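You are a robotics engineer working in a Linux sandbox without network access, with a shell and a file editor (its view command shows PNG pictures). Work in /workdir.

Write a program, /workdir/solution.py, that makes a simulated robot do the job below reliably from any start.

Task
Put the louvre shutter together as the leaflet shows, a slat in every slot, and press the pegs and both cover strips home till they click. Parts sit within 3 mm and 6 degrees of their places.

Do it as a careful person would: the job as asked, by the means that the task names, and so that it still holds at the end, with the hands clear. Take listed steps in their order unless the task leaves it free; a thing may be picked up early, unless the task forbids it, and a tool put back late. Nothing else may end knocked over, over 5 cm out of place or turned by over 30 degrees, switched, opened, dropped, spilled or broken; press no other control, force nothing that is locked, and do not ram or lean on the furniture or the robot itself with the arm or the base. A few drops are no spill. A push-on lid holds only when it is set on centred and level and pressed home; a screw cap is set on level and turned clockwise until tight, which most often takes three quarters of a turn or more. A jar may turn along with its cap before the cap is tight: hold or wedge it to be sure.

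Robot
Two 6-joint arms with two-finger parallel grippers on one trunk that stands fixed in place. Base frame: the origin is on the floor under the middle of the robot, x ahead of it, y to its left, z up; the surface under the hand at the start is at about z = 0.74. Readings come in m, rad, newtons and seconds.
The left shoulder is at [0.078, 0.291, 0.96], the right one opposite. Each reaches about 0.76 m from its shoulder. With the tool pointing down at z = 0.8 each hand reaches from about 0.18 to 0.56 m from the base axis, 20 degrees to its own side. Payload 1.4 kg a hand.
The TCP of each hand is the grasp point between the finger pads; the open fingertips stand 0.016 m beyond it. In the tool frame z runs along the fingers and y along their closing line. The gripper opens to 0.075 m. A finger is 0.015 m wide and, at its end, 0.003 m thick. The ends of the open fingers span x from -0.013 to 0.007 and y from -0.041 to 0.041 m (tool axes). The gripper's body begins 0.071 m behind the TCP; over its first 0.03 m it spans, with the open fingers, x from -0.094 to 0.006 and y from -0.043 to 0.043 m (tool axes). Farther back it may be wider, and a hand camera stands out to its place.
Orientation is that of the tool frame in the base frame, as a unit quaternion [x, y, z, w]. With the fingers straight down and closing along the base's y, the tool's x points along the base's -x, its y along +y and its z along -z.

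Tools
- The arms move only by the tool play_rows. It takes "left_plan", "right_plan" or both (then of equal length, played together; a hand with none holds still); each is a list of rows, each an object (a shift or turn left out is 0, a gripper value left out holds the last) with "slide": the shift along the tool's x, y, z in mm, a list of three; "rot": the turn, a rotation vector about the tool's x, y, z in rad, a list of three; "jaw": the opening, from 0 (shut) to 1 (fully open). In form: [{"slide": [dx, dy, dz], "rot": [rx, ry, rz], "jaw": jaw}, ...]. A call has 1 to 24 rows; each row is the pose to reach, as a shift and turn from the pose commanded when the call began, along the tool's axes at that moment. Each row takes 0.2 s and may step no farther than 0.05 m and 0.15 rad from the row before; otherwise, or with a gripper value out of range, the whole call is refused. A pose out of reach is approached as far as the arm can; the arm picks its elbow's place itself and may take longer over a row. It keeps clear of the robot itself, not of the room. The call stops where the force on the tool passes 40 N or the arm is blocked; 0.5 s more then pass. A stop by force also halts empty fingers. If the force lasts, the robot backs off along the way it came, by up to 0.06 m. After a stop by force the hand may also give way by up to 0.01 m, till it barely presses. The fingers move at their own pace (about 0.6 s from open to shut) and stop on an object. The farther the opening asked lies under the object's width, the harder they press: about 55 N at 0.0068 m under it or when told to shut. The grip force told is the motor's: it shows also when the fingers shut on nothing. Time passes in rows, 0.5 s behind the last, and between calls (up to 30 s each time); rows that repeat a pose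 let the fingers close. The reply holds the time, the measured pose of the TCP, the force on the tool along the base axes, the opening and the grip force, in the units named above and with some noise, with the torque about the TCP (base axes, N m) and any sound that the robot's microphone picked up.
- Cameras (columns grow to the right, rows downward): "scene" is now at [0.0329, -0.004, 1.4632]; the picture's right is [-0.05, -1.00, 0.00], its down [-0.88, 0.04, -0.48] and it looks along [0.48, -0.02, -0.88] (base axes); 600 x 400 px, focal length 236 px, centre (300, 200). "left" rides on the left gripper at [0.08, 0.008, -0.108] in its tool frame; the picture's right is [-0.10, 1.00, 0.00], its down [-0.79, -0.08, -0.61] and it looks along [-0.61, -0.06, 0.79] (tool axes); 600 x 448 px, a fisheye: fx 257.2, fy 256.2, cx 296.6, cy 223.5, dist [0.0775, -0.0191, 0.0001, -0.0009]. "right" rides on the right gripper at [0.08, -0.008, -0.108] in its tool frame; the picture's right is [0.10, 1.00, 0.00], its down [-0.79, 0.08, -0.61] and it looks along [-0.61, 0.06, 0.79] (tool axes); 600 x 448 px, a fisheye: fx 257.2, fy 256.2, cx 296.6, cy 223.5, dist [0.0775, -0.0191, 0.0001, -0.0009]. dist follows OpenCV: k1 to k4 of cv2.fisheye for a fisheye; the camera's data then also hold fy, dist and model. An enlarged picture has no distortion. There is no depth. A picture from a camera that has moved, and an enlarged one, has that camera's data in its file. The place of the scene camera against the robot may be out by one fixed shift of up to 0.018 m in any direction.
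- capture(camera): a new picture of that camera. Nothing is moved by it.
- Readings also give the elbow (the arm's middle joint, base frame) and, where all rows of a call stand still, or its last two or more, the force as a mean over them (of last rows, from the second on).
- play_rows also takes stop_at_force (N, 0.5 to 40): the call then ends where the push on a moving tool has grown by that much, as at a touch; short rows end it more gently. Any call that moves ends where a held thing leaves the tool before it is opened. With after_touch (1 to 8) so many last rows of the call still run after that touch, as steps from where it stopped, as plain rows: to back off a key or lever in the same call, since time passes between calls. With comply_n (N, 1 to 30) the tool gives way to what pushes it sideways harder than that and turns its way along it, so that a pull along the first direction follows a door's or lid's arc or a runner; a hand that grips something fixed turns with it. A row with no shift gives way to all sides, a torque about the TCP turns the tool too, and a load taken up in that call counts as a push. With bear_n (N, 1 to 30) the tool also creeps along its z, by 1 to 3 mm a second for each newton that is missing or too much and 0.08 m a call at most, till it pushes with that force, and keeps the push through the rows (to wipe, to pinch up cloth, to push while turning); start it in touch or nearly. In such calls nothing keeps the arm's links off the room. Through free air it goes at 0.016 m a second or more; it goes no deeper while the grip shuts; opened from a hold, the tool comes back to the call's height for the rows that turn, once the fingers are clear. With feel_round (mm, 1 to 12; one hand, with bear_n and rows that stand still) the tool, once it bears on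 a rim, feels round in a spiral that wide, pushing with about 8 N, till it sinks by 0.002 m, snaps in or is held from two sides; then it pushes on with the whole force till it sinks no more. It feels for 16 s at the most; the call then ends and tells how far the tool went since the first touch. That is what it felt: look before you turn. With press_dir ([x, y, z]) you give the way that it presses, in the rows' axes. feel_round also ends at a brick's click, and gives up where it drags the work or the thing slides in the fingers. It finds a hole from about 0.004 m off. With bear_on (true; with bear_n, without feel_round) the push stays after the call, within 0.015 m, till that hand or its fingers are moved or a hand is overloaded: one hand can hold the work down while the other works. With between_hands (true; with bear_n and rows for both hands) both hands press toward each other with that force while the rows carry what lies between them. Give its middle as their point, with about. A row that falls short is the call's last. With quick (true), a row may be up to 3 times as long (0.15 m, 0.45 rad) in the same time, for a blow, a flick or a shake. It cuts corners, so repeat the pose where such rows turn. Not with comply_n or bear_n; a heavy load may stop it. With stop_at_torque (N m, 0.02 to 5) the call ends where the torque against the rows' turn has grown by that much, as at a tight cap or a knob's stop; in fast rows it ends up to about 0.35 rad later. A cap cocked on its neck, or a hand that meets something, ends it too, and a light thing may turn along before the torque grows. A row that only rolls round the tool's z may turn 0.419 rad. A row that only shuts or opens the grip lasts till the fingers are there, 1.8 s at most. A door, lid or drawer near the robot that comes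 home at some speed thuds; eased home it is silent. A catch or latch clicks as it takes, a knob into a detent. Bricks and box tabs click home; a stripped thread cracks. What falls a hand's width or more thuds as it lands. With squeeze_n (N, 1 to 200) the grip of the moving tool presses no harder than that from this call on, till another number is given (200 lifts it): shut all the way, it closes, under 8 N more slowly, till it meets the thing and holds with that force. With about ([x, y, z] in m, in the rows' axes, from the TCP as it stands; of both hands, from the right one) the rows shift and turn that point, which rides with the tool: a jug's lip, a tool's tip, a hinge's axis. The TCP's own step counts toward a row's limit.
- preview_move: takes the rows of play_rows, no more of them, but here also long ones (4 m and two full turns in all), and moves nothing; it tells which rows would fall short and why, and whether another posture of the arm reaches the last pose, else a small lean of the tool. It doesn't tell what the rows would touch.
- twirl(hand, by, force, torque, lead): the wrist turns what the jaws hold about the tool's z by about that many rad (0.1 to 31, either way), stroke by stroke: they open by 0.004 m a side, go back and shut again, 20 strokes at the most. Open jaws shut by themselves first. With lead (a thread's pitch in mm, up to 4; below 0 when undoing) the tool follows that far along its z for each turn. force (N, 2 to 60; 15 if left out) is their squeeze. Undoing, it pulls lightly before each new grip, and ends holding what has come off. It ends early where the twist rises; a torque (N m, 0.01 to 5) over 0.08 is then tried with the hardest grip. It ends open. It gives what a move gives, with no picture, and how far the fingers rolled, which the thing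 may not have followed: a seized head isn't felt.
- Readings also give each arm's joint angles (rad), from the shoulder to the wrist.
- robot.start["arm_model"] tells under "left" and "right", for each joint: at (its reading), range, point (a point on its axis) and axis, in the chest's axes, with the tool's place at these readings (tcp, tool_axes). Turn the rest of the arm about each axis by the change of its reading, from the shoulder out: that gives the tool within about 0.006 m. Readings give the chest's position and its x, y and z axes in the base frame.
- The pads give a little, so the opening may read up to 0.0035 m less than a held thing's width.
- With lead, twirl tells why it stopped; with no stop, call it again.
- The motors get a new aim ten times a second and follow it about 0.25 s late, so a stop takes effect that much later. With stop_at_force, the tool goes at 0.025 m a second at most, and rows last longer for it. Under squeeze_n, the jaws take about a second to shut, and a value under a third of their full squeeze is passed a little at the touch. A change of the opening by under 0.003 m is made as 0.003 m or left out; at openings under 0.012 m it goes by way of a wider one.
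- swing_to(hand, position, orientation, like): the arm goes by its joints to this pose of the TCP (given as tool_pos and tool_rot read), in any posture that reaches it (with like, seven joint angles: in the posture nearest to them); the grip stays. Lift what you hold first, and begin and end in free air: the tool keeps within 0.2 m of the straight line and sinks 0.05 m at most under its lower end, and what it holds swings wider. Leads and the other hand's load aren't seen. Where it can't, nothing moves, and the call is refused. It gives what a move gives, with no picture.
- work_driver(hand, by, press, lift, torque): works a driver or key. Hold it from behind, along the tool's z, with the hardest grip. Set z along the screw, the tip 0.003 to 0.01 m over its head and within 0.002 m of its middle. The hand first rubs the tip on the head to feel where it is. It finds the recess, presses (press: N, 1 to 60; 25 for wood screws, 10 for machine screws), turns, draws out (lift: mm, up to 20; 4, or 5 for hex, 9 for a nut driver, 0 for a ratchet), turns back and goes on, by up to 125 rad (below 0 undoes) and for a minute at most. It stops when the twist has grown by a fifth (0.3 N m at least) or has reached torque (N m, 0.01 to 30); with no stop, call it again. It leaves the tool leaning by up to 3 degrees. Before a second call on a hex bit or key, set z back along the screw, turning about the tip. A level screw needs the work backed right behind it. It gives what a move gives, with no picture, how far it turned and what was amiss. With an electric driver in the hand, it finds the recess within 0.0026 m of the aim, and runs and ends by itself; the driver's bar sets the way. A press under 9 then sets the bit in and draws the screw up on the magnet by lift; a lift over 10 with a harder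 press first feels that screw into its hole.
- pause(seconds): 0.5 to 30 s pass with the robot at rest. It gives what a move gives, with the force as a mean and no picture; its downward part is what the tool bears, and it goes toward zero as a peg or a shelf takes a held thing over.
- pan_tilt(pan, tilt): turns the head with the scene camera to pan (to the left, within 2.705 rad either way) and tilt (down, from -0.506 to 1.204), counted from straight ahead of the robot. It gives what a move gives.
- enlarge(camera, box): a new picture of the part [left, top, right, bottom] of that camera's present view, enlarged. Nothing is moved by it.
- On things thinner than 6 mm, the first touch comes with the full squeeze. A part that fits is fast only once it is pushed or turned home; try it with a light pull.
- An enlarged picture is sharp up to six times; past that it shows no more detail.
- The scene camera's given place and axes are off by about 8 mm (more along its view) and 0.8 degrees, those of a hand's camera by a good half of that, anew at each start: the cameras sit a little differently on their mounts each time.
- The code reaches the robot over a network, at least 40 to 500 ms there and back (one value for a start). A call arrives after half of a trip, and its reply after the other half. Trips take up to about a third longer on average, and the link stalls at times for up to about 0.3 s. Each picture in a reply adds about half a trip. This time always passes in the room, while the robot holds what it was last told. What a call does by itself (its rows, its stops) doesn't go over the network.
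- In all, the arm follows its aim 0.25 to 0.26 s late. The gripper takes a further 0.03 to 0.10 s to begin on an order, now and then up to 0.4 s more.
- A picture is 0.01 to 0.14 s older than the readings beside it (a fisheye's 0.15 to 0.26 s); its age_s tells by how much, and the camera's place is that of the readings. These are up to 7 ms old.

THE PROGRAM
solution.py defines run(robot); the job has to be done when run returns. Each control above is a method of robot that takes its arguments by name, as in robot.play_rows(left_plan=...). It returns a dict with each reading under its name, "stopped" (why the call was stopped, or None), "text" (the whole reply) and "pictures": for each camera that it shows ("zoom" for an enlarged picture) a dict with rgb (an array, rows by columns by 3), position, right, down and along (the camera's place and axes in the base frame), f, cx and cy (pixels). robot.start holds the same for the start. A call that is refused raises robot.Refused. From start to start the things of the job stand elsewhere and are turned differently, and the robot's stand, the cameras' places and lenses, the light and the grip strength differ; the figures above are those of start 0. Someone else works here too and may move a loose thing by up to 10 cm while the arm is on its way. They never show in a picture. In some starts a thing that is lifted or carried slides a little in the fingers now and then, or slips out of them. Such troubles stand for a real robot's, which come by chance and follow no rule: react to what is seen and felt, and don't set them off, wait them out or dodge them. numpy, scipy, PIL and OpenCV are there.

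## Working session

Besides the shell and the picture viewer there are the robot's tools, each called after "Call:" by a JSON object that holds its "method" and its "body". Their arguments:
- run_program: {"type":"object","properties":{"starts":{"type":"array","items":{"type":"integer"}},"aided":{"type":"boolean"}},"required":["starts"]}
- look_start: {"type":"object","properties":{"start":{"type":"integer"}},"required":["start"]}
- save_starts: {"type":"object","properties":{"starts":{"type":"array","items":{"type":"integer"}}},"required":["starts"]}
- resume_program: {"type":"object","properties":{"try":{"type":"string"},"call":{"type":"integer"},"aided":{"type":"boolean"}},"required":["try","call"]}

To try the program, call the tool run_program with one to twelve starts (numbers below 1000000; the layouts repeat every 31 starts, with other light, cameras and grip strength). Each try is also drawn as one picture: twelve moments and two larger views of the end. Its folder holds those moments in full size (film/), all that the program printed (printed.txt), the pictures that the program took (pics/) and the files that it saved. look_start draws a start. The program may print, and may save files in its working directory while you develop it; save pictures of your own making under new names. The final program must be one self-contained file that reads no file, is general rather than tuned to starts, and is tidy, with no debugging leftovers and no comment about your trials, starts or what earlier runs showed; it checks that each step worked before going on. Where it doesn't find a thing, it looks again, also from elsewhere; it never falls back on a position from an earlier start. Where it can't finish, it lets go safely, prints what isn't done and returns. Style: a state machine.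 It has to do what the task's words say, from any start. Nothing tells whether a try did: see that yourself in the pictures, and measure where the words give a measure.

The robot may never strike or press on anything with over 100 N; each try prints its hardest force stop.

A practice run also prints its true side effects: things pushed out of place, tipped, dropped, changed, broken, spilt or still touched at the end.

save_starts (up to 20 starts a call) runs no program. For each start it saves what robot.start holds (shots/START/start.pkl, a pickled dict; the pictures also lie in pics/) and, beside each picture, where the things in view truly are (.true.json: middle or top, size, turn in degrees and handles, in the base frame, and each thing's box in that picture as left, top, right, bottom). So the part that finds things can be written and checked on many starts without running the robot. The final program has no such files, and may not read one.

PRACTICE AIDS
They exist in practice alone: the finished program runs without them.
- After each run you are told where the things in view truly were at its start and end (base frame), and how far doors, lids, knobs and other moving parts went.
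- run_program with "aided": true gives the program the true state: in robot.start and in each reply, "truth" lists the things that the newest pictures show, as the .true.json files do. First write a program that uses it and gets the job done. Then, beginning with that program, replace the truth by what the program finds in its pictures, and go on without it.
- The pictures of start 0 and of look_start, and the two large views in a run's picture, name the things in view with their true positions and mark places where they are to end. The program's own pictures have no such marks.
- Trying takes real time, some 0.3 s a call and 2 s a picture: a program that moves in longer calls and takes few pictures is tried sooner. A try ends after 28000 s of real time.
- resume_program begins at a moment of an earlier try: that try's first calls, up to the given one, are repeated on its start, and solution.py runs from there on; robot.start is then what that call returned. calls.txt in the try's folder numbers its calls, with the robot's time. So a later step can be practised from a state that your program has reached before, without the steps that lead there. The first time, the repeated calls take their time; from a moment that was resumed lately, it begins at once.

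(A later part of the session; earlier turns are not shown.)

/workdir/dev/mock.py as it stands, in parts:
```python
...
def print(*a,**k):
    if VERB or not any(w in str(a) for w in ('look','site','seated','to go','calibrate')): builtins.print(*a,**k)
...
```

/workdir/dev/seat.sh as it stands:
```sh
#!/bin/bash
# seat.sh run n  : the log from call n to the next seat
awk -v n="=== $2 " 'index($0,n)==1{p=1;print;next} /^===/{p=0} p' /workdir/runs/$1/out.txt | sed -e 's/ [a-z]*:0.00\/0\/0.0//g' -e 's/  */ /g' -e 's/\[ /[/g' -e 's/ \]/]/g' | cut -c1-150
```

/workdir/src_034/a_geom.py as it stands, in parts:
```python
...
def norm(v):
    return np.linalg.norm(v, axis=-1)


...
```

```bash
cd /workdir; dev/seat.sh 034_start6 470 | head -90; cat dev/replay.py
```

```text
=== 470 t=880.1 wall=1977 seat 12 left slat insert 1.1 roll 0.0 taken [-0.5 0. 21.] lean [0. 0.]
472 l look slat:0.78/107/1.1 slat:0.88/113/0.1 slat:0.86/161/0.2
474 l look slat:0.67/173/0.8
475 l at grasp [0.1 1.1 -1. -3.3 -1.4 -1.4] F [-0.1 -0.3 0.4] w 19.8
479 l look held slat:0.78/95/1.2 stile:0.96/177/0.2 stile:0.86/268/0.7 rail:0.99/76/0.1 rail:0.97/65/0.1
481 l look slat:0.74/94/0.2 stile:0.96/171/0.7 stile:0.87/178/0.5 rail:0.99/75/0.0 rail:0.97/64/0.1
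481 l ready [-3.1 1. -0.6 0. -1.1 0.] F [-0.6 0.5 -0.3] w 4.8
483 l look slat:0.72/92/0.1 stile:0.96/171/0.3 stile:0.88/178/0.2 rail:0.99/75/0.0 rail:0.96/62/0.1
483 l ready [-1.8 -0.7 0.3 -0. 0. 1.5] F [0.2 0.4 0.2] w 4.8
485 l look slat:0.73/93/0.1 stile:0.95/172/0.4 stile:0.88/174/0.2 rail:0.99/75/0.0 rail:0.97/63/0.0
485 l ready [-1. 0.2 0.8 0. -3.3 0.] F [-1.4 -0.6 0.1] w 4.8
486 l slide 0.0 1 32.3 [-1.6 -4.5 0.6 -0. -5.5 8.7] F [-1.1 2.8 1.5] w 4.8
487 l slide 0.0 1 30.2 [-2.2 -6.8 0.6 15.2 -3. 13.4] F [-1.1 2.6 2.7] w 4.8
488 l look slat:0.72/91/0.0 stile:0.94/157/4.4 stile:0.71/151/0.7 rail:0.96/75/0.2 rail:0.25/92/0.2
swung? 0.62 0.62
491 l look held slat:0.62/102/0.8 stile:0.96/172/0.5 stile:0.69/266/0.9 rail:0.97/76/0.2 rail:0.36/62/0.7
493 l look slat:0.61/92/0.1 stile:0.96/169/0.5 stile:0.76/164/0.5 rail:0.98/75/0.1 rail:0.29/65/0.5
493 l ready [1. 3.9 0.4 0. 0. 0.] F [-0.1 0.5 0.5] w 4.8
495 l look slat:0.72/93/0.1 stile:0.96/168/0.3 stile:0.76/175/0.4 rail:0.98/75/0.1 rail:0.28/64/0.4
495 l ready [-1.5 0.1 -0.5 0. -5.5 0.1] F [0. 0.3 -0.2] w 4.8
496 l slide 0.0 1 33.8 [-1.5 -4.1 0.5 10.3 -3.3 8.3] F [-0.2 1.4 1.8] w 4.8
497 l slide 0.0 1 31.5 [-2.4 -6.8 0.4 17.7 0.2 8.4] F [-1. 3.2 3.8] w 4.8
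498 l look slat:0.72/93/0.1 stile:0.96/158/2.0 stile:0.59/157/0.3 rail:0.92/75/0.5 rail:0.22/92/0.2
swung? 0.67 0.67
501 l look held slat:0.67/102/0.1 stile:0.96/171/0.4 stile:0.59/265/0.3 rail:0.92/76/0.7 rail:0.11/63/0.2
502 l look SCENE slat:0.80/76/1.5 stile:0.95/132/0.9 stile:0.59/147/0.3 rail:0.20/88/0.3 rail:0.21/44/0.2
504 l look slat:0.66/89/0.2 stile:0.95/170/0.5 stile:0.60/163/0.3 rail:0.94/75/0.4 rail:0.09/64/0.2
504 l ready [1.7 2.6 1.6 0. 0. 0.] F [-0.6 1. 0.8] w 4.8
506 l look slat:0.71/92/0.1 stile:0.93/169/0.6 stile:0.65/170/0.2 rail:0.95/75/0.1 rail:0.11/62/0.1
506 l ready [0.2 0.7 1.2 0. 0. 0.] F [0. 0. 0.6] w 4.8
507 l slide 0.0 1 32.0 [-3.5 -7.8 0.6 7.7 0. 2.4] F [-0.4 1.2 2.2] w 4.8
508 l slide 0.0 1 29.6 [-3.5 -10. 0.3 29.5 0.1 0.1] F [-0.2 1.6 2.3] w 4.8
509 l look slat:0.70/95/0.2 stile:0.96/156/0.7 stile:0.61/160/0.3 rail:0.93/75/0.4 rail:0.13/87/0.2
swung? 0.74 0.67
512 l look held slat:0.74/86/0.6 stile:0.97/172/0.3 stile:0.60/265/0.3 rail:0.93/76/0.5 rail:0.12/63/0.2
513 l look SCENE slat:0.80/73/0.7 stile:0.92/133/0.7 stile:0.60/146/0.3 rail:0.21/88/0.2 rail:0.17/58/0.1
515 l look slat:0.64/92/0.1 stile:0.95/169/0.4 stile:0.59/164/0.3 rail:0.95/75/0.3 rail:0.09/64/0.1
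515 l ready [-1.2 2.3 1.6 0. 0. 0.] F [-0.6 0.5 0.4] w 4.8
517 l look slat:0.70/92/0.1 stile:0.95/170/0.5 stile:0.64/169/0.3 rail:0.95/75/0.2 rail:0.10/62/0.1
517 l ready [-1.8 -0.2 0.7 -0. 0. 0.5] F [-1.8 1. 0.1] w 4.8
519 l look slat:0.71/91/0.1 stile:0.95/170/0.3 stile:0.66/165/0.3 rail:0.96/75/0.2 rail:0.10/63/0.1
519 l ready [0. 0.2 0.7 -0. 0. 1.6] F [-0.8 0.6 1.] w 4.8
520 l slide 0.0 1 33.1 [-2.2 -6.2 0.2 15. 0.1 5.8] F [-0.9 2.6 2.2] w 4.8
521 l slide 0.0 1 30.5 [-2.3 -8.9 0.4 23. 0.1 3.8] F [-0.6 1.3 2.] w 4.8
522 l look slat:0.71/92/0.2 stile:0.93/168/2.4 stile:0.72/152/0.6 rail:0.98/75/0.1 rail:0.33/90/0.4
swung? 0.74 0.73
525 l look held slat:0.74/89/0.4 stile:0.96/173/0.2 stile:0.70/264/0.7 rail:0.97/76/0.0 rail:0.41/63/0.5
526 l look SCENE slat:0.79/73/0.5 stile:0.95/136/0.4 stile:0.71/145/0.1 rail:0.35/89/0.3 rail:0.28/58/0.0
528 l look slat:0.61/92/0.0 stile:0.95/166/0.3 stile:0.78/165/0.4 rail:0.98/75/0.1 rail:0.34/64/0.4
528 l ready [1.3 3.9 0.8 0. 0. 0.] F [-0.6 0.8 0.1] w 4.8
530 l look slat:0.71/96/0.2 stile:0.95/168/0.2 stile:0.77/177/0.3 rail:0.99/75/0.0 rail:0.39/62/0.3
530 l ready [-0.6 -0.2 0. -0. 0. 3.6] F [-1.4 0. -0.6] w 4.8
531 l slide 0.0 1 32.4 [-3.3 -6.3 0.1 9.3 0.1 6.9] F [-0.5 2.4 1.8] w 4.8
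532 l slide 0.0 1 28.6 [-4.9 -10.2 0.7 29.4 -2.9 6.5] F [1.8 1.1 1.7] w 4.8
533 l slide 0.0 1 28.9 [-4.4 -9.5 1.1 29.6 -9.7 9.9] F [-1.1 0.9 2.8] w 4.8
534 l look slat:0.74/104/0.2 stile:0.96/148/0.6 stile:0.70/167/0.6 rail:0.97/75/0.1 rail:0.26/83/0.3
537 l look held slat:0.76/85/0.3 stile:0.95/169/0.3 stile:0.70/269/0.7 rail:0.98/76/0.0 rail:0.36/63/0.5
538 l look SCENE slat:0.79/73/0.4 stile:0.95/124/0.5 stile:0.66/156/0.2 rail:0.33/85/0.2 rail:0.26/58/0.0
540 l look slat:0.69/89/0.0 stile:0.96/181/0.4 stile:0.71/161/0.5 rail:0.98/75/0.1 rail:0.30/64/0.4
540 l ready [-0.5 1.5 0.7 0. 0. 0.] F [-0.2 0.6 0.8] w 4.8
542 l look slat:0.67/88/0.0 stile:0.95/181/0.2 stile:0.72/159/0.3 rail:0.98/75/0.1 rail:0.28/64/0.3
542 l ready [-0.5 1.6 1. 0. 0. 0.] F [-0.1 1.3 0.8] w 4.8
544 l look slat:0.72/92/0.0 stile:0.93/183/0.4 stile:0.74/165/0.2 rail:0.98/75/0.0 rail:0.34/63/0.2
544 l ready [-1.3 -0.9 0.2 0. 0. 0.] F [-0.5 0.4 0.5] w 4.8
545 l slide 0.0 1 33.4 [-0.2 -5.9 0.2 11.9 0. 0.1] F [-2.1 2.2 3.8] w 4.8
546 l slide 0.0 1 29.7 [-1.6 -10.2 0.4 24. 0.1 3.4] F [0. 0.7 1.5] w 4.8
547 l slide 0.0 1 29.3 [-1.1 -10.4 0.4 28.8 0.1 3.3] F [-0.4 1.9 1.8] w 4.8
548 l look slat:0.73/88/0.2 stile:0.94/171/0.2 stile:0.86/149/0.8 rail:0.97/75/0.1 rail:0.97/86/0.2
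swung? 0.73 0.73
551 l look held slat:0.73/85/0.7 stile:0.95/173/0.6 stile:0.87/268/1.0 rail:0.99/76/0.0 rail:0.99/63/0.1
552 l look SCENE slat:0.78/75/0.9 stile:0.95/128/0.5 stile:0.94/151/0.5 rail:0.96/88/0.0 rail:0.93/59/0.1
554 l look slat:0.65/94/0.3 stile:0.95/168/0.6 stile:0.87/172/0.5 rail:0.99/75/0.0 rail:0.99/63/0.0
554 l ready [1. 3.2 0.5 0. 0. 0.] F [-1. 0.1 0.7] w 4.8
556 l look slat:0.75/102/0.4 stile:0.94/167/0.3 stile:0.88/179/0.3 rail:0.99/75/0.0 rail:0.96/61/0.1
556 l ready [-1.5 -0.2 1.1 0. 0. 0.] F [-0.7 0.6 0.3] w 4.8
557 l slide 0.0 1 30.6 [-2.6 -7.1 0.3 16.7 0. 0.] F [-1.1 0.9 1.3] w 4.8
558 l slide 0.0 1 29.3 [-3.2 -7.9 0.8 22.4 -5.5 8.3] F [-0.1 0.6 2.5] w 4.8
559 l look slat:0.74/107/0.1 stile:0.95/147/0.5 stile:0.89/166/0.6 rail:0.98/75/0.0 rail:0.98/85/0.1
562 l look held slat:0.78/88/0.7 stile:0.96/174/0.5 stile:0.88/257/0.9 rail:0.99/76/0.0 rail:0.99/63/0.1
563 l look SCENE slat:0.78/74/0.5 stile:0.92/136/0.4 stile:0.96/146/0.3 rail:0.96/88/0.1 rail:0.98/57/0.0
Setback: the slat does not enter its seat
"""replay(run, state_n, until, hook): re-runs a try's own program on its recorded replies."""
import pickle,sys,types,io,os,builtins
class Done(BaseException): pass
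def replay(run,n0,until,patch=None,quiet=True):
    d=f'/workdir/runs/{run}'
    calls={c['n']:c for c in pickle.load(open(d+'/calls.pkl','rb'))}
    pics={}; f=open(d+'/logs.pkl','rb')
    while True:
        try: l=pickle.load(f); pics[l['n']]=l
        except EOFError: break
    os.makedirs('/tmp/rp',exist_ok=True); os.chdir('/tmp/rp')
    m=types.ModuleType('<run_path>'); sys.modules['<run_path>']=m; G=m.__dict__
    exec(compile(open(d+'/solution.py').read(),'sol','exec'),G)
    G['_alias']=lambda:None; G['save_state']=lambda j:None
    G['print']=(lambda *a,**k:None) if quiet else builtins.print
    class Robot:
        class Refused(Exception): pass
        def __getattr__(s,name):
            def f(**a):
                n=G['NCALL'][0]+1
                if n>until: raise Done
                if name in('capture','enlarge'):
                    l=pics[n]; assert l['cam']==a['camera'],(n,l['cam'],a)
                    return {'pictures':{a['camera'] if name=='capture' else 'zoom':l['pic']}}
                assert calls[n]['control']==name
                return calls[n]['r']
            return f
    j,G['NCALL'][0]=pickle.load(open(f'{d}/state_{n0}.pkl','rb')); j.cell.robot=Robot()
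    last=max(n for n,l in pics.items() if n<=n0 and l['cam']=='scene' and l['box'] is None)
    j.cell.overview=G['View'](pics[last]['pic'],j.cell.head)
    if patch: patch(G,j)
    try: j.run(j.choose)
    except Done: pass
    return G,j
```

```bash
cd /workdir; dev/seat.sh 034_start19 351 | head -90; dev/seat.sh 034_start19 434
```

```text
=== 351 t=644.4 wall=1493 seat 12 left slat insert 1.1 roll 0.0 taken [-0.5 0. 21.] lean [0. 0.]
353 l look slat:0.95/100/0.6 slat:0.91/116/0.3 slat:0.86/165/0.3
355 l look slat:0.67/160/0.3
356 l at grasp [-0.4 0.6 -0.3 -2.2 1.2 -1.6] F [0.3 0.3 0.2] w 19.9
swung? 0.71 0.72
360 l look held slat:0.71/105/1.2 stile:0.96/182/1.3 stile:0.86/266/0.6 rail:0.99/71/0.1 rail:0.99/76/0.1
362 l look slat:0.71/93/0.1 stile:0.97/197/0.7 stile:0.87/166/0.4 rail:0.99/69/0.1 rail:0.98/75/0.1
362 l ready [0.6 0.6 1.1 -4. 0. 0.7] F [0.4 -0.5 -0.3] w 4.9
363 l slide 0.0 1 33.4 [-3.1 -5.2 0.4 -0. 0. 4.2] F [-1.4 3.7 2.5] w 4.9
364 l slide 0.0 1 31.9 [-3.3 -7.2 0.8 12.4 0. 0.1] F [-0.4 2.1 3.1] w 4.9
365 l look slat:0.74/94/0.0 stile:0.96/179/3.6 stile:0.73/154/0.6 rail:0.67/62/0.7 rail:0.97/75/0.0
368 l look held slat:0.77/93/0.3 stile:0.96/177/0.3 stile:0.73/256/0.9 rail:0.70/69/0.4 rail:0.98/76/0.0
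370 l look slat:0.71/90/0.1 stile:0.95/191/0.5 stile:0.75/159/0.4 rail:0.65/70/0.4 rail:0.98/75/0.0
370 l ready [0.1 1.5 -0.4 0. 0. 0.] F [-0.2 0.1 0.5] w 4.9
371 l slide 0.0 1 33.1 [-3.6 -4.6 0.6 11.7 0.1 5.7] F [-1.3 2.8 3.5] w 4.9
372 l slide 0.0 1 33.1 [-3.7 -4.8 0.8 17.3 0. 1.9] F [-1.4 5. 4.4] w 4.9
373 l look slat:0.75/93/0.1 stile:0.97/173/1.2 stile:0.71/155/0.6 rail:0.56/62/0.6 rail:0.97/75/0.1
376 l look held slat:0.77/89/0.1 stile:0.97/174/0.4 stile:0.69/267/0.6 rail:0.58/69/0.5 rail:0.97/76/0.0
377 l look SCENE slat:0.87/81/0.7 stile:0.96/126/0.6 stile:0.74/151/0.4 rail:0.46/81/0.3
379 l look slat:0.72/91/0.0 stile:0.97/190/0.7 stile:0.73/160/0.6 rail:0.50/69/0.3 rail:0.97/75/0.1
379 l ready [0.4 0.4 0.5 -0. 0.1 4.4] F [-0.5 1.1 0.2] w 4.9
380 l slide 0.0 1 32.3 [-0.8 -3.6 0.1 9. 0.1 6.3] F [-1.7 2.8 2.7] w 4.9
381 l slide 0.0 1 31.5 [-1.6 -4.8 0.2 11.5 0.1 5.1] F [-2.6 5.4 4.8] w 4.9
382 l look slat:0.71/90/0.1 stile:0.97/187/2.4 stile:0.89/147/0.3 rail:0.98/63/0.1 rail:0.98/75/0.0
385 l look held slat:0.75/90/0.6 stile:0.96/179/0.3 stile:0.89/260/0.1 rail:0.99/69/0.1 rail:0.99/76/0.0
386 l look SCENE slat:0.86/81/0.5 stile:0.94/143/0.6 stile:0.96/150/0.1 rail:0.95/85/0.2
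388 l look slat:0.72/88/0.1 stile:0.97/187/0.7 stile:0.87/147/0.1 rail:0.97/71/0.1 rail:0.99/75/0.0
388 l ready [0.9 1.7 0.3 0. 0. 0.] F [-1.2 0.7 -0.3] w 4.9
390 l look slat:0.71/90/0.1 stile:0.96/192/0.5 stile:0.85/159/0.1 rail:0.98/70/0.1 rail:0.99/75/0.0
390 l ready [-1.1 0.3 0.2 0. 0. 0.] F [-0.8 1. 0.8] w 4.9
391 l slide 0.0 1 32.9 [0.3 -4.9 0.1 2.7 0. 0.] F [-1.4 1.4 2.7] w 4.9
392 l slide 0.0 1 31.2 [-0.6 -6.7 0.3 16.2 0. 0.1] F [-0.4 1.9 2.1] w 4.9
393 l look slat:0.74/88/0.0 stile:0.97/194/1.7 stile:0.78/144/0.5 rail:0.89/63/0.3 rail:0.99/75/0.0
swung? 0.74 0.78
396 l look held slat:0.74/93/0.1 stile:0.97/184/0.6 stile:0.84/254/1.0 rail:0.92/70/0.3 rail:0.99/76/0.1
397 l look SCENE slat:0.88/81/1.0 stile:0.96/152/0.6 stile:0.91/151/0.9 rail:0.91/87/0.2
399 l look slat:0.71/91/0.0 stile:0.96/196/0.8 stile:0.84/167/0.7 rail:0.86/70/0.1 rail:0.98/75/0.0
399 l ready [-0.6 2.1 -1.2 -0. 0. 0.4] F [-0.6 0.1 0.3] w 4.9
401 l look slat:0.77/92/0.0 stile:0.95/197/0.4 stile:0.81/175/0.2 rail:0.89/69/0.1 rail:0.99/75/0.1
401 l ready [-1.2 0.2 -1. 0.2 0. 0.9] F [-0.3 -0.4 0.1] w 4.9
402 l slide 0.0 1 32.9 [-2.1 -4. 0.2 10.4 0.1 6.9] F [-0.7 1.1 1.7] w 4.9
403 l slide 0.0 1 31.7 [-2.7 -6. 0.2 16.3 0.1 5.9] F [-1.1 3.3 3.7] w 4.9
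404 l look slat:0.75/91/0.1 stile:0.97/173/2.1 stile:0.72/158/0.6 rail:0.66/61/0.6 rail:0.98/75/0.1
407 l look held slat:0.75/91/0.6 stile:0.97/177/0.5 stile:0.72/263/1.0 rail:0.74/69/0.3 rail:0.98/76/0.1
408 l look SCENE slat:0.85/81/4.0 stile:0.94/132/0.8 stile:0.74/150/0.1 rail:0.54/84/0.3
410 l look slat:0.69/81/0.2 stile:0.95/191/1.1 stile:0.77/127/0.5 rail:0.61/70/0.3 rail:0.98/75/0.1
410 l ready [-0.1 2.3 1.1 -0. 1.8 -0.] F [-0.5 1.6 -0.2] w 4.9
412 l look slat:0.74/85/0.2 stile:0.95/193/0.3 stile:0.74/137/0.2 rail:0.62/71/0.2 rail:0.98/75/0.0
412 l ready [-1.4 -0.4 -0.1 0.7 0. 0.8] F [-0.2 1.4 1.1] w 4.9
413 l slide 0.0 1 33.7 [0. -4.8 0.7 11.1 4.9 0.1] F [0. 1.1 2.4] w 4.9
414 l slide 0.0 1 32.2 [-0.7 -5. 0.9 13.3 8.3 -8.7] F [-0.9 3.7 3.7] w 4.9
415 l look slat:0.72/80/0.1 stile:0.96/194/1.0 stile:0.76/121/0.5 rail:0.71/64/0.6 rail:0.98/75/0.0
swung? 0.69 0.7
418 l look held slat:0.69/91/4.9 stile:0.97/191/0.3 stile:0.70/253/0.8 rail:0.71/70/0.5 rail:0.98/76/0.0
419 l look SCENE slat:0.88/80/0.4 stile:0.96/146/0.1 stile:0.75/148/0.0 rail:0.51/87/0.3
421 l look slat:0.75/92/0.1 stile:0.96/181/0.5 stile:0.76/176/0.4 rail:0.67/68/0.3 rail:0.99/76/0.1
421 l ready [-1.1 0.8 0.3 -0. 5.2 -0.1] F [-0.9 0.4 0.1] w 4.9
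422 l slide 0.0 1 33.0 [-3. -6. 0.3 14.8 0. 2.3] F [1.3 1. 1.1] w 4.9
423 l slide 0.0 1 30.2 [-4.1 -8.3 0.9 24.2 0.2 13.8] F [-0.9 1.1 3.5] w 4.9
424 l look slat:0.75/95/0.4 stile:0.97/164/0.9 stile:0.70/169/0.6 rail:0.74/96/0.8 rail:0.98/75/0.1
427 l look held slat:0.78/92/0.4 stile:0.97/180/0.4 stile:0.73/259/0.9 rail:0.78/70/0.4 rail:0.98/76/0.1
428 l look SCENE slat:0.87/84/0.4 stile:0.94/142/0.2 stile:0.74/150/0.1 rail:0.58/85/0.3
Setback: the slat does not enter its seat
=== 434 t=752.5 wall=1803 seat 12 left slat insert 0.5 held
436 l look held slat:0.78/89/0.3 stile:0.97/174/0.6 stile:0.76/273/1.1 rail:0.78/70/0.2 rail:0.98/76/0.2
438 l look slat:0.73/91/0.1 stile:0.95/197/0.4 stile:0.75/173/0.4 rail:0.73/69/0.4 rail:0.98/75/0.1
438 l ready [-0.7 -0.5 -0.1 0. 0. 0.7] F [-0.3 0.7 -0.8] w 4.9
439 l slide 0.0 1 33.3 [-0.9 -0.4 0.9 0. -0.1 0.] F [-1.4 1.2 0.5] w 4.9
440 l slide 0.0 1 26.1 [0.1 -0.6 0.9 -0. -0.6 -0.4] F [0.3 0.7 0.4] w 4.9
441 l slide 0.0 1 11.7 [-0.5 0. 0.3 -0. -0.1 -6.1] F [0.4 0.5 1.] w 4.9
442 l slide 0.3 1 1.2 [-0.2 -0.7 0.4 -0. -0. -3.8] F [-2.4 2.8 1.8] w 4.9
443 l slide 1.1 1 1.1 [-0.3 -0.7 0.5 -0. -0. -3.5] F [-1.2 2.6 1.6] w 4.9
444 l slide 2.3 1 0.9 [-0.1 -0.9 0.5 3.1 -0. -2.1] F [0.5 2.6 3.2] w 4.9
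448 l look stile:0.97/178/0.4 stile:0.83/133/0.3 rail:0.97/94/0.2 rail:0.99/75/0.0 slat:0.81/101/0.3
 seated slat 0.9 [0.4 0.6 0.9 -9.9 -5. 8.4]
 inspect slat 0.9 2.4 0 0
```

```bash
cd /workdir; cat dev/sl2.py; python3 - <<'E'
import pickle
C=pickle.load(open('runs/034_start6/calls.pkl','rb'))
for c in C:
    if c['n'] in (484,486,487):
        print(c['n'],c['r'].keys())
        for t in c['r'].get('truth') or []: print('  ',t)
        break
E
```

```text
import sys; sys.path.insert(0,'/workdir/dev')
from replay import *
import numpy as np,cv2
run=sys.argv[1]; n0=int(sys.argv[2]); want=[int(a) for a in sys.argv[3:]]
ims=[]
def patch(G,j):
    C=G['Cell']; oldsee=C.see; cur={}
    def see(self,view,body,least=0.55):
        n=G['NCALL'][0]
        fit=self.fit(view,body)
        if fit.score>=least: fit.accept()
        if n in want:
            sc=2
            if n not in cur: cur[n]=cv2.resize(np.uint8(view.rgb),None,fx=sc,fy=sc,interpolation=cv2.INTER_CUBIC); ims.append(cur[n])
            if len(fit.edges):
                px,nn,J=fit.project(fit.offset); w,s=fit.measure(px,nn,3)
                for u,a,b in zip(px,w,s): cv2.circle(cur[n],tuple(np.round((u+.5)*sc-.5).astype(int).tolist()),1,(0,255,0) if b>0 and abs(a)<1 else (255,0,0),-1)
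            print(n,body.name,round(fit.score,2),fit.count,np.round(fit.offset*1e3,1),'sig',np.round(np.sqrt(np.diag(np.linalg.inv(np.linalg.inv(fit.cov)+fit.info)))*1e3,1))
        return fit.score>=least or (None if fit.count<30 else False)
    C.see=see
replay(run,n0,max(want),patch)
cv2.imwrite('/tmp/a.png',np.vstack(ims)[...,::-1])
484 dict_keys(['stopped', 'text', 'time', 'left_tool_pos', 'left_tool_rot', 'left_force', 'left_mean force', 'left_ft_torque', 'left_grip_width', 'left_grip_force', 'left_joint angles', 'left_elbow', 'right_tool_pos', 'right_tool_rot', 'right_force', 'right_mean force', 'right_ft_torque', 'right_grip_width', 'right_grip_force', 'right_joint angles', 'right_elbow', "left joints allow a turn about the tool's z of", 'chest position', 'chest axes', 'head pan, tilt', 'stops so far', 'truth'])
   {'name': 'slotted stile', 'centre': [0.307, -0.116, 0.756], 'size': [0.31, 0.036, 0.032], 'yaw': 108.0, 'tilt': 0, 'foot_top_z': [0.74, 0.772]}
   {'name': 'slotted stile', 'centre': [0.457, -0.07, 0.756], 'size': [0.31, 0.036, 0.032], 'yaw': 108.0, 'tilt': 0, 'foot_top_z': [0.74, 0.772]}
   {'name': 'tenoned rail', 'centre': [0.424, -0.223, 0.756], 'size': [0.036, 0.172, 0.032], 'yaw': -73.0, 'tilt': 0, 'foot_top_z': [0.74, 0.772]}
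   {'name': 'tenoned rail', 'centre': [0.34, 0.038, 0.756], 'size': [0.036, 0.172, 0.032], 'yaw': -73.0, 'tilt': 0, 'foot_top_z': [0.74, 0.772]}
   {'name': 'louvre slat', 'centre': [0.256, 0.192, 0.768], 'size': [0.006, 0.134, 0.032], 'yaw': 2.0, 'tilt': 0, 'foot_top_z': [0.752, 0.784]}
   {'name': 'louvre slat', 'centre': [0.289, 0.194, 0.768], 'size': [0.006, 0.134, 0.032], 'yaw': 2.0, 'tilt': 0, 'foot_top_z': [0.752, 0.784]}
   {'name': 'louvre slat', 'centre': [0.322, 0.195, 0.768], 'size': [0.006, 0.134, 0.032], 'yaw': 2.0, 'tilt': 0, 'foot_top_z': [0.752, 0.784]}
   {'name': 'louvre slat', 'centre': [0.355, 0.196, 0.768], 'size': [0.006, 0.134, 0.032], 'yaw': 2.0, 'tilt': 0, 'foot_top_z': [0.752, 0.784]}
   {'name': 'louvre slat', 'centre': [0.375, -0.065, 0.79], 'size': [0.006, 0.134, 0.032], 'yaw': 107.0, 'tilt': 41, 'foot_top_z': [0.775, 0.804]}
   {'name': 'louvre slat', 'centre': [0.389, -0.117, 0.757], 'size': [0.006, 0.134, 0.032], 'yaw': 107.0, 'tilt': 41, 'foot_top_z': [0.743, 0.771]}
   {'name': 'louvre slat', 'centre': [0.397, -0.141, 0.757], 'size': [0.006, 0.134, 0.032], 'yaw': 107.0, 'tilt': 41, 'foot_top_z': [0.743, 0.771]}
   {'name': 'louvre slat', 'centre': [0.404, -0.165, 0.757], 'size': [0.006, 0.134, 0.032], 'yaw': 107.0, 'tilt': 41, 'foot_top_z': [0.743, 0.771]}
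   {'name': 'louvre slat', 'centre': [0.413, -0.188, 0.757], 'size': [0.006, 0.134, 0.032], 'yaw': -73.0, 'tilt': 41, 'foot_top_z': [0.743, 0.771]}
   {'name': 'walnut peg', 'centre': [0.269, 0.016, 0.764], 'size': [0.008, 0.008, 0.041], 'yaw': 10.0, 'tilt': 0, 'foot_top_z': [0.743, 0.785]}
   {'name': 'walnut peg', 'centre': [0.411, 0.059, 0.764], 'size': [0.008, 0.008, 0.041], 'yaw': -171.0, 'tilt': 0, 'foot_top_z': [0.743, 0.784]}
   {'name': 'walnut peg', 'centre': [0.353, -0.245, 0.764], 'size': [0.008, 0.008, 0.041], 'yaw': 8.0, 'tilt': 0, 'foot_top_z': [0.743, 0.784]}
```

```bash
cd /workdir; cat > dev/sl3.py <<'E'
import pickle,sys,numpy as np
np.set_printoptions(precision=1,suppress=True,linewidth=200)
run,a,b=sys.argv[1],int(sys.argv[2]),int(sys.argv[3])
for c in pickle.load(open(f'/workdir/runs/{run}/calls.pkl','rb')):
    if a<=c['n']<=b:
        t=c['r'].get('truth') or []
        S=[x for x in t if x['name']=='slotted stile']; R=[x for x in t if x['name']=='tenoned rail']
        if len(S)<2: continue
        s=np.array([x['centre'] for x in S]); mid=s.mean(0)
        if len(R)==2: u=np.subtract(R[1]['centre'],R[0]['centre']); u/=np.linalg.norm(u)
        else: continue
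        v=np.cross([0,0,1],u); M=np.array([u,v,[0,0,1]])
        L=[x for x in t if x['name']=='louvre slat' and x['centre'][2]>.7595 and np.linalg.norm(np.subtract(x['centre'],mid))<.13]
        print(c['n'],'mid',mid[:2]*1e3,'yaw',round(np.degrees(np.arctan2(u[1],u[0])),1),[x['yaw'] for x in S+R],'d',M[:2]@(s[1]-s[0])*1e3,[(M@(x['centre']-mid)*1e3,x['yaw'],x['tilt']) for x in L])
E
python3 dev/sl3.py 034_start6 470 582; python3 dev/sl3.py 034_start19 351 445
```

```text
471 mid [382. -93.] yaw 107.8 [108.0, 108.0, -73.0, -73.0] d [  -2.2 -156.9] []
473 mid [382. -93.] yaw 107.8 [108.0, 108.0, -73.0, -73.0] d [  -2.2 -156.9] []
475 mid [382. -93.] yaw 107.8 [108.0, 108.0, -73.0, -73.0] d [  -2.2 -156.9] []
476 mid [382. -93.] yaw 107.8 [108.0, 108.0, -73.0, -73.0] d [  -2.2 -156.9] []
477 mid [382. -93.] yaw 107.8 [108.0, 108.0, -73.0, -73.0] d [  -2.2 -156.9] []
478 mid [382. -93.] yaw 107.8 [108.0, 108.0, -73.0, -73.0] d [  -2.2 -156.9] [(array([ 33.3, -13.9,  61. ]), 107.0, 39)]
480 mid [382. -93.] yaw 107.8 [108.0, 108.0, -73.0, -73.0] d [  -2.2 -156.9] [(array([30.1, -4.4, 35. ]), 107.0, 40)]
482 mid [382. -93.] yaw 107.8 [108.0, 108.0, -73.0, -73.0] d [  -2.2 -156.9] [(array([28.5, -2.9, 35. ]), 107.0, 40)]
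484 mid [382. -93.] yaw 107.8 [108.0, 108.0, -73.0, -73.0] d [  -2.2 -156.9] [(array([28.8, -1.9, 34. ]), 107.0, 41)]
486 mid [382.5 -93.5] yaw 107.6 [108.0, 108.0, -73.0, -73.0] d [  -0.4 -156.2] [(array([18.7, -2.3, 28. ]), 106.0, 41)]
487 mid [383. -95.] yaw 107.8 [108.0, 108.0, -71.0, -71.0] d [   2.3 -156.2] [(array([17.7, -3.6, 28. ]), 105.0, 42)]
489 mid [383. -95.] yaw 107.8 [108.0, 108.0, -71.0, -71.0] d [   2.3 -156.2] [(array([25.6, -1.9, 38. ]), 106.0, 42)]
490 mid [383. -95.] yaw 107.8 [108.0, 108.0, -71.0, -71.0] d [   2.3 -156.2] [(array([ 28.9, -14.6,  62. ]), 106.0, 42)]
492 mid [383. -95.] yaw 107.8 [108.0, 108.0, -71.0, -71.0] d [   2.3 -156.2] [(array([31.3, -0.6, 32. ]), 108.0, 41)]
494 mid [383. -95.] yaw 107.8 [108.0, 108.0, -71.0, -71.0] d [   2.3 -156.2] [(array([28.5, -2.9, 35. ]), 107.0, 41)]
496 mid [383. -95.] yaw 107.8 [108.0, 108.0, -71.0, -71.0] d [   2.3 -156.2] [(array([17.7, -3.6, 28. ]), 106.0, 42)]
497 mid [383. -96.] yaw 107.8 [108.0, 108.0, -71.0, -71.0] d [   4.2 -156.8] [(array([15.2, -4.9, 28. ]), 106.0, 42)]
499 mid [383. -96.] yaw 107.8 [108.0, 108.0, -71.0, -71.0] d [   4.2 -156.8] [(array([26.6, -2.3, 37. ]), 107.0, 41)]
500 mid [383. -96.] yaw 107.8 [108.0, 108.0, -71.0, -71.0] d [   4.2 -156.8] [(array([ 29.9, -14.9,  60. ]), 107.0, 41)]
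503 mid [383. -96.] yaw 107.8 [108.0, 108.0, -71.0, -71.0] d [   4.2 -156.8] [(array([27.2, -0.4, 31. ]), 107.0, 40)]
505 mid [383. -96.] yaw 107.8 [108.0, 108.0, -71.0, -71.0] d [   4.2 -156.8] [(array([26.6, -2.3, 32. ]), 107.0, 41)]
507 mid [383. -96.] yaw 107.9 [108.0, 108.0, -71.0, -71.0] d [   4.  -156.8] [(array([12.1, -4.9, 29. ]), 107.0, 42)]
508 mid [383. -96.] yaw 107.9 [108.0, 108.0, -71.0, -71.0] d [   4.  -156.8] [(array([ 8.9, -5. , 29. ]), 107.0, 43)]
510 mid [383. -96.] yaw 107.9 [108.0, 108.0, -71.0, -71.0] d [   4.  -156.8] [(array([25.3, -2.9, 37. ]), 107.0, 41)]
511 mid [383. -96.] yaw 107.9 [108.0, 108.0, -71.0, -71.0] d [   4.  -156.8] [(array([ 28.9, -14.6,  60. ]), 107.0, 41)]
514 mid [383. -96.] yaw 107.9 [108.0, 108.0, -71.0, -71.0] d [   4.  -156.8] [(array([26.9, -1.3, 31. ]), 108.0, 41)]
516 mid [383. -96.] yaw 107.9 [108.0, 108.0, -71.0, -71.0] d [   4.  -156.8] [(array([25.6, -2. , 33. ]), 107.0, 41)]
518 mid [383. -96.] yaw 107.9 [108.0, 108.0, -71.0, -71.0] d [   4.  -156.8] [(array([25.3,  0.2, 33. ]), 107.0, 41)]
520 mid [384.5 -98.5] yaw 107.8 [108.0, 108.0, -72.0, -72.0] d [   1.  -156.8] [(array([17.1, -0.8, 29. ]), 107.0, 42)]
521 mid [384.5 -99. ] yaw 107.6 [108.0, 108.0, -71.0, -71.0] d [   2.5 -157.1] [(array([13.1, -1.6, 29. ]), 107.0, 42)]
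523 mid [384.5 -99. ] yaw 107.6 [108.0, 108.0, -71.0, -71.0] d [   2.5 -157.1] [(array([27.1, -0.7, 36. ]), 107.0, 41)]
524 mid [384.5 -99. ] yaw 107.6 [108.0, 108.0, -71.0, -71.0] d [   2.5 -157.1] [(array([ 30.4, -13.3,  60. ]), 107.0, 41)]
527 mid [384.5 -99. ] yaw 107.6 [108.0, 108.0, -71.0, -71.0] d [   2.5 -157.1] [(array([29.9, -1.6, 30. ]), 108.0, 41)]
529 mid [384.5 -99. ] yaw 107.6 [108.0, 108.0, -71.0, -71.0] d [   2.5 -157.1] [(array([27.1, -3.9, 34. ]), 107.0, 41)]
531 mid [384.5 -99. ] yaw 107.6 [108.0, 108.0, -71.0, -71.0] d [   2.5 -157.1] [(array([14.8, -6.3, 28. ]), 107.0, 42)]
532 mid [384.5 -99. ] yaw 107.7 [108.0, 108.0, -71.0, -71.0] d [   2.3 -157.1] [(array([ 8.8, -8.6, 28. ]), 107.0, 43)]
533 mid [384.5 -99. ] yaw 107.7 [108.0, 108.0, -71.0, -71.0] d [   2.3 -157.1] [(array([ 9.1, -7.6, 27. ]), 106.0, 43)]
535 mid [384.5 -99. ] yaw 107.7 [108.0, 108.0, -71.0, -71.0] d [   2.3 -157.1] [(array([27.4, -3. , 35. ]), 107.0, 41)]
536 mid [384.5 -99. ] yaw 107.7 [108.0, 108.0, -71.0, -71.0] d [   2.3 -157.1] [(array([ 29.5, -16.2,  59. ]), 107.0, 41)]
539 mid [384.5 -99. ] yaw 107.7 [108.0, 108.0, -71.0, -71.0] d [   2.3 -157.1] [(array([27.7,  1.1, 32. ]), 108.0, 41)]
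541 mid [384.5 -99. ] yaw 107.7 [108.0, 108.0, -71.0, -71.0] d [   2.3 -157.1] [(array([27.7,  1.1, 32. ]), 108.0, 41)]
543 mid [384.5 -99. ] yaw 107.7 [108.0, 108.0, -71.0, -71.0] d [   2.3 -157.1] [(array([26.4,  0.5, 34. ]), 108.0, 41)]
545 mid [ 385. -101.] yaw 107.8 [108.0, 108.0, -73.0, -73.0] d [  -2.2 -156.9] [(array([17.4,  1.8, 29. ]), 107.0, 42)]
546 mid [ 385. -101.] yaw 107.8 [108.0, 108.0, -73.0, -73.0] d [  -2.2 -156.9] [(array([11.7,  0.4, 29. ]), 107.0, 43)]
547 mid [ 385. -101.] yaw 107.8 [108.0, 108.0, -73.0, -73.0] d [  -2.2 -156.9] [(array([10.7,  0.7, 29. ]), 107.0, 43)]
549 mid [ 385. -101.] yaw 107.8 [108.0, 108.0, -73.0, -73.0] d [  -2.2 -156.9] [(array([27.8,  1.6, 35. ]), 107.0, 41)]
550 mid [ 385. -101.] yaw 107.8 [108.0, 108.0, -73.0, -73.0] d [  -2.2 -156.9] [(array([ 30.8, -15.2,  62. ]), 106.0, 41)]
553 mid [ 385. -101.] yaw 107.8 [108.0, 108.0, -73.0, -73.0] d [  -2.2 -156.9] [(array([31. , -4.7, 32. ]), 107.0, 41)]
555 mid [ 385. -101.] yaw 107.8 [108.0, 108.0, -73.0, -73.0] d [  -2.2 -156.9] [(array([28.2, -7. , 33. ]), 107.0, 41)]
557 mid [ 385. -101.] yaw 107.8 [108.0, 108.0, -73.0, -73.0] d [  -2.2 -156.9] [(array([14.3, -7.8, 28. ]), 107.0, 42)]
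558 mid [ 385. -101.] yaw 107.8 [108.0, 108.0, -73.0, -73.0] d [  -2.2 -156.9] [(array([12.1, -8.1, 27. ]), 106.0, 43)]
560 mid [ 385. -101.] yaw 107.8 [108.0, 108.0, -73.0, -73.0] d [  -2.2 -156.9] [(array([28.2, -3.8, 36. ]), 107.0, 41)]
561 mid [ 385. -101.] yaw 107.8 [108.0, 108.0, -73.0, -73.0] d [  -2.2 -156.9] [(array([ 31.4, -13.3,  58. ]), 106.0, 41)]
564 mid [ 385. -101.] yaw 107.8 [108.0, 108.0, -73.0, -73.0] d [  -2.2 -156.9] [(array([ 31.4, -13.3,  58. ]), 107.0, 41)]
565 mid [ 385. -101.] yaw 107.8 [108.0, 108.0, -73.0, -73.0] d [  -2.2 -156.9] [(array([29.8, -5.4, 58. ]), 108.0, 41)]
566 mid [ 385. -101.] yaw 107.8 [108.0, 108.0, -73.0, -73.0] d [  -2.2 -156.9] []
570 mid [ 385. -101.] yaw 107.8 [108.0, 108.0, -73.0, -73.0] d [  -2.2 -156.9] [(array([32.7, -9.5, 60. ]), 107.0, 40)]
572 mid [ 385. -101.] yaw 107.8 [108.0, 108.0, -73.0, -73.0] d [  -2.2 -156.9] [(array([27.2, -3.5, 35. ]), 107.0, 40)]
574 mid [ 385. -101.] yaw 107.8 [108.0, 108.0, -73.0, -73.0] d [  -2.2 -156.9] [(array([27.5, -2.6, 34. ]), 107.0, 40)]
576 mid [ 385. -101.] yaw 107.8 [108.0, 108.0, -73.0, -73.0] d [  -2.2 -156.9] [(array([27.8, -1.6, 34. ]), 107.0, 40)]
578 mid [ 385. -101.] yaw 107.8 [108.0, 108.0, -73.0, -73.0] d [  -2.2 -156.9] [(array([17.7, -0.4, 22. ]), 107.0, 40)]
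579 mid [ 385. -101.] yaw 107.8 [108.0, 108.0, -73.0, -73.0] d [  -2.2 -156.9] [(array([14.6, -0.5, 19. ]), 107.0, 40)]
580 mid [ 385. -101.] yaw 107.9 [108.0, 108.0, -73.0, -73.0] d [  -2.3 -156.9] [(array([ 6. , -0.9,  8. ]), 107.0, 40)]
581 mid [ 385. -101.] yaw 107.9 [108.0, 108.0, -73.0, -73.0] d [  -2.3 -156.9] []
582 mid [ 385. -101.] yaw 107.9 [108.0, 108.0, -73.0, -73.0] d [  -2.3 -156.9] []
352 mid [368.5 -70. ] yaw -80.5 [99.0, 99.0, 99.0, -81.0] d [ -0.2 157.2] []
354 mid [368.5 -70. ] yaw -80.5 [99.0, 99.0, 99.0, -81.0] d [ -0.2 157.2] []
356 mid [368.5 -70. ] yaw -80.5 [99.0, 99.0, 99.0, -81.0] d [ -0.2 157.2] []
357 mid [368.5 -70. ] yaw -80.5 [99.0, 99.0, 99.0, -81.0] d [ -0.2 157.2] []
358 mid [368.5 -70. ] yaw -80.5 [99.0, 99.0, 99.0, -81.0] d [ -0.2 157.2] []
359 mid [368.5 -70. ] yaw -80.5 [99.0, 99.0, 99.0, -81.0] d [ -0.2 157.2] [(array([-32.3,  13. ,  61. ]), 99.0, 40)]
361 mid [368.5 -70. ] yaw -80.5 [99.0, 99.0, 99.0, -81.0] d [ -0.2 157.2] [(array([-28.4,   0.2,  33. ]), 99.0, 40)]
363 mid [369. -70.] yaw -80.5 [99.0, 99.0, 100.0, -80.0] d [ -0.3 156.2] [(array([-17.8,   3. ,  28. ]), 99.0, 41)]
364 mid [369.  -71.5] yaw -80.5 [99.0, 99.0, 101.0, -79.0] d [ -3.3 156.7] [(array([-16.1,   3.7,  29. ]), 99.0, 42)]
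366 mid [369.  -71.5] yaw -80.5 [99.0, 99.0, 101.0, -79.0] d [ -3.3 156.7] [(array([-27.6,   1.6,  36. ]), 100.0, 41)]
367 mid [369.  -71.5] yaw -80.5 [99.0, 99.0, 101.0, -79.0] d [ -3.3 156.7] [(array([-30.9,  12.2,  59. ]), 100.0, 41)]
369 mid [369.  -71.5] yaw -80.5 [99.0, 99.0, 101.0, -79.0] d [ -3.3 156.7] [(array([-28.8,   0.7,  33. ]), 100.0, 41)]
371 mid [369.  -71.5] yaw -80.5 [99.0, 99.0, 101.0, -79.0] d [ -3.3 156.7] [(array([-17.1,   3.9,  28. ]), 99.0, 42)]
372 mid [369. -72.] yaw -80.5 [99.0, 99.0, 101.0, -79.0] d [ -4.3 156.8] [(array([-16.6,   3.8,  28. ]), 99.0, 42)]
374 mid [369. -72.] yaw -80.5 [99.0, 99.0, 101.0, -79.0] d [ -4.3 156.8] [(array([-27.8,   3.6,  36. ]), 100.0, 41)]
375 mid [369. -72.] yaw -80.5 [99.0, 99.0, 101.0, -79.0] d [ -4.3 156.8] [(array([-30.9,  15.3,  60. ]), 100.0, 41)]
378 mid [369. -72.] yaw -80.5 [99.0, 99.0, 101.0, -79.0] d [ -4.3 156.8] [(array([-27.3,   0.5,  33. ]), 99.0, 41)]
380 mid [369.5 -73.5] yaw -80.6 [99.0, 99.0, 100.0, -80.0] d [ -1.2 157.3] [(array([-18.7,   0.6,  28. ]), 99.0, 42)]
381 mid [370.5 -74.5] yaw -80.5 [99.0, 99.0, 100.0, -80.0] d [ -1.2 157.3] [(array([-18.7,   0.6,  28. ]), 99.0, 42)]
383 mid [370.5 -75. ] yaw -80.5 [99.0, 99.0, 100.0, -80.0] d [ -0.2 157.2] [(array([-28.4,   0.2,  36. ]), 99.0, 41)]
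384 mid [370.5 -75. ] yaw -80.5 [99.0, 99.0, 100.0, -80.0] d [ -0.2 157.2] [(array([-31.5,  11.8,  60. ]), 99.0, 41)]
387 mid [370.5 -75. ] yaw -80.5 [99.0, 99.0, 100.0, -80.0] d [ -0.2 157.2] [(array([-29.8,  -2.6,  33. ]), 100.0, 41)]
389 mid [370.5 -75. ] yaw -80.5 [99.0, 99.0, 100.0, -80.0] d [ -0.2 157.2] [(array([-28.4,   0.2,  34. ]), 100.0, 41)]
391 mid [370.5 -75. ] yaw -80.5 [99.0, 99.0, 100.0, -80.0] d [ -0.2 157.2] [(array([-17.5,  -1.6,  29. ]), 100.0, 41)]
392 mid [371. -76.] yaw -80.5 [99.0, 99.0, 100.0, -80.0] d [ -2.3 156.5] [(array([-16.3,  -0.3,  29. ]), 100.0, 42)]
394 mid [371. -76.] yaw -80.5 [99.0, 99.0, 100.0, -80.0] d [ -2.3 156.5] [(array([-29.6,  -1.2,  36. ]), 100.0, 41)]
395 mid [371. -76.] yaw -80.5 [99.0, 99.0, 100.0, -80.0] d [ -2.3 156.5] [(array([-30.9,   9.2,  60. ]), 100.0, 41)]
398 mid [371. -76.] yaw -80.5 [99.0, 99.0, 100.0, -80.0] d [ -2.3 156.5] [(array([-31.1,   2.1,  34. ]), 100.0, 41)]
400 mid [371. -76.] yaw -80.5 [99.0, 99.0, 100.0, -80.0] d [ -2.3 156.5] [(array([-29.9,   3. ,  35. ]), 100.0, 41)]
402 mid [371. -76.] yaw -80.5 [99.0, 99.0, 100.0, -80.0] d [ -2.3 156.5] [(array([-18.6,   4.1,  28. ]), 99.0, 42)]
403 mid [371. -77.] yaw -80.5 [99.0, 99.0, 101.0, -79.0] d [ -4.3 156.8] [(array([-16.6,   3.8,  28. ]), 99.0, 42)]
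405 mid [371. -77.] yaw -80.5 [99.0, 99.0, 101.0, -79.0] d [ -4.3 156.8] [(array([-29.9,   3. ,  35. ]), 100.0, 41)]
406 mid [371. -77.] yaw -80.5 [99.0, 99.0, 101.0, -79.0] d [ -4.3 156.8] [(array([-32.2,  13.5,  61. ]), 100.0, 41)]
409 mid [371. -77.] yaw -80.5 [99.0, 99.0, 101.0, -79.0] d [ -4.3 156.8] [(array([-28.6,  -7.4,  31. ]), 100.0, 41)]
411 mid [371. -77.] yaw -80.5 [99.0, 99.0, 101.0, -79.0] d [ -4.3 156.8] [(array([-27.3,  -5.6,  34. ]), 100.0, 41)]
413 mid [371. -77.] yaw -80.5 [99.0, 100.0, 101.0, -79.0] d [ -4.3 156.8] [(array([-16.3,  -6.4,  28. ]), 100.0, 42)]
414 mid [371. -77.] yaw -80.3 [100.0, 100.0, 101.0, -79.0] d [ -3.7 156.9] [(array([-15.3,  -6.5,  27. ]), 101.0, 42)]
416 mid [371. -77.] yaw -80.3 [100.0, 100.0, 101.0, -79.0] d [ -3.7 156.9] [(array([-25.5,  -6.8,  36. ]), 101.0, 41)]
417 mid [371. -77.] yaw -80.3 [100.0, 100.0, 101.0, -79.0] d [ -3.7 156.9] [(array([-28.7,  10. ,  59. ]), 101.0, 41)]
420 mid [371. -77.] yaw -80.3 [100.0, 100.0, 101.0, -79.0] d [ -3.7 156.9] [(array([-27.4,   5.7,  33. ]), 100.0, 41)]
422 mid [371. -77.] yaw -80.3 [100.0, 100.0, 101.0, -79.0] d [ -3.7 156.9] [(array([-15.9,   7.8,  29. ]), 100.0, 42)]
423 mid [371. -77.] yaw -80.3 [100.0, 100.0, 101.0, -79.0] d [ -3.7 156.9] [(array([-11.8,   8.1,  28. ]), 99.0, 42)]
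425 mid [371. -77.] yaw -80.3 [100.0, 100.0, 101.0, -79.0] d [ -3.7 156.9] [(array([-26.8,   3.5,  36. ]), 100.0, 41)]
426 mid [371. -77.] yaw -80.3 [100.0, 100.0, 101.0, -79.0] d [ -3.7 156.9] [(array([-30.7,  10.3,  58. ]), 100.0, 41)]
429 mid [371. -77.] yaw -80.3 [100.0, 100.0, 101.0, -79.0] d [ -3.7 156.9] [(array([-31.7,  10.5,  58. ]), 100.0, 41)]
430 mid [371. -77.] yaw -80.3 [100.0, 100.0, 101.0, -79.0] d [ -3.7 156.9] [(array([-27.6,   4.7,  58. ]), 100.0, 41)]
431 mid [371. -77.] yaw -80.3 [100.0, 100.0, 101.0, -79.0] d [ -3.7 156.9] []
435 mid [371. -77.] yaw -80.3 [100.0, 100.0, 101.0, -79.0] d [ -3.7 156.9] [(array([-32.2,  13.6,  60. ]), 99.0, 39)]
437 mid [371. -77.] yaw -80.3 [100.0, 100.0, 101.0, -79.0] d [ -3.7 156.9] [(array([-27.3,   0.6,  34. ]), 100.0, 40)]
439 mid [371.  -77.5] yaw -80.3 [100.0, 100.0, 101.0, -79.0] d [ -2.7 156.7] [(array([-19.6,   1.3,  25. ]), 100.0, 40)]
440 mid [371.  -77.5] yaw -80.3 [100.0, 100.0, 101.0, -79.0] d [ -2.7 156.7] [(array([-14.8,  -0.5,  19. ]), 101.0, 40)]
441 mid [371.  -77.5] yaw -80.3 [100.0, 100.0, 101.0, -79.0] d [ -2.7 156.7] [(array([-6.4,  1.1,  9. ]), 101.0, 40)]
442 mid [371. -78.] yaw -80.3 [100.0, 100.0, 100.0, -80.0] d [ -1.7 156.5] []
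443 mid [371. -78.] yaw -80.3 [100.0, 100.0, 100.0, -80.0] d [ -1.7 156.5] []
444 mid [371. -78.] yaw -80.5 [100.0, 100.0, 100.0, -80.0] d [ -2.3 156.5] []
445 mid [371. -78.] yaw -80.5 [100.0, 100.0, 100.0, -80.0] d [ -2.3 156.5] []
```

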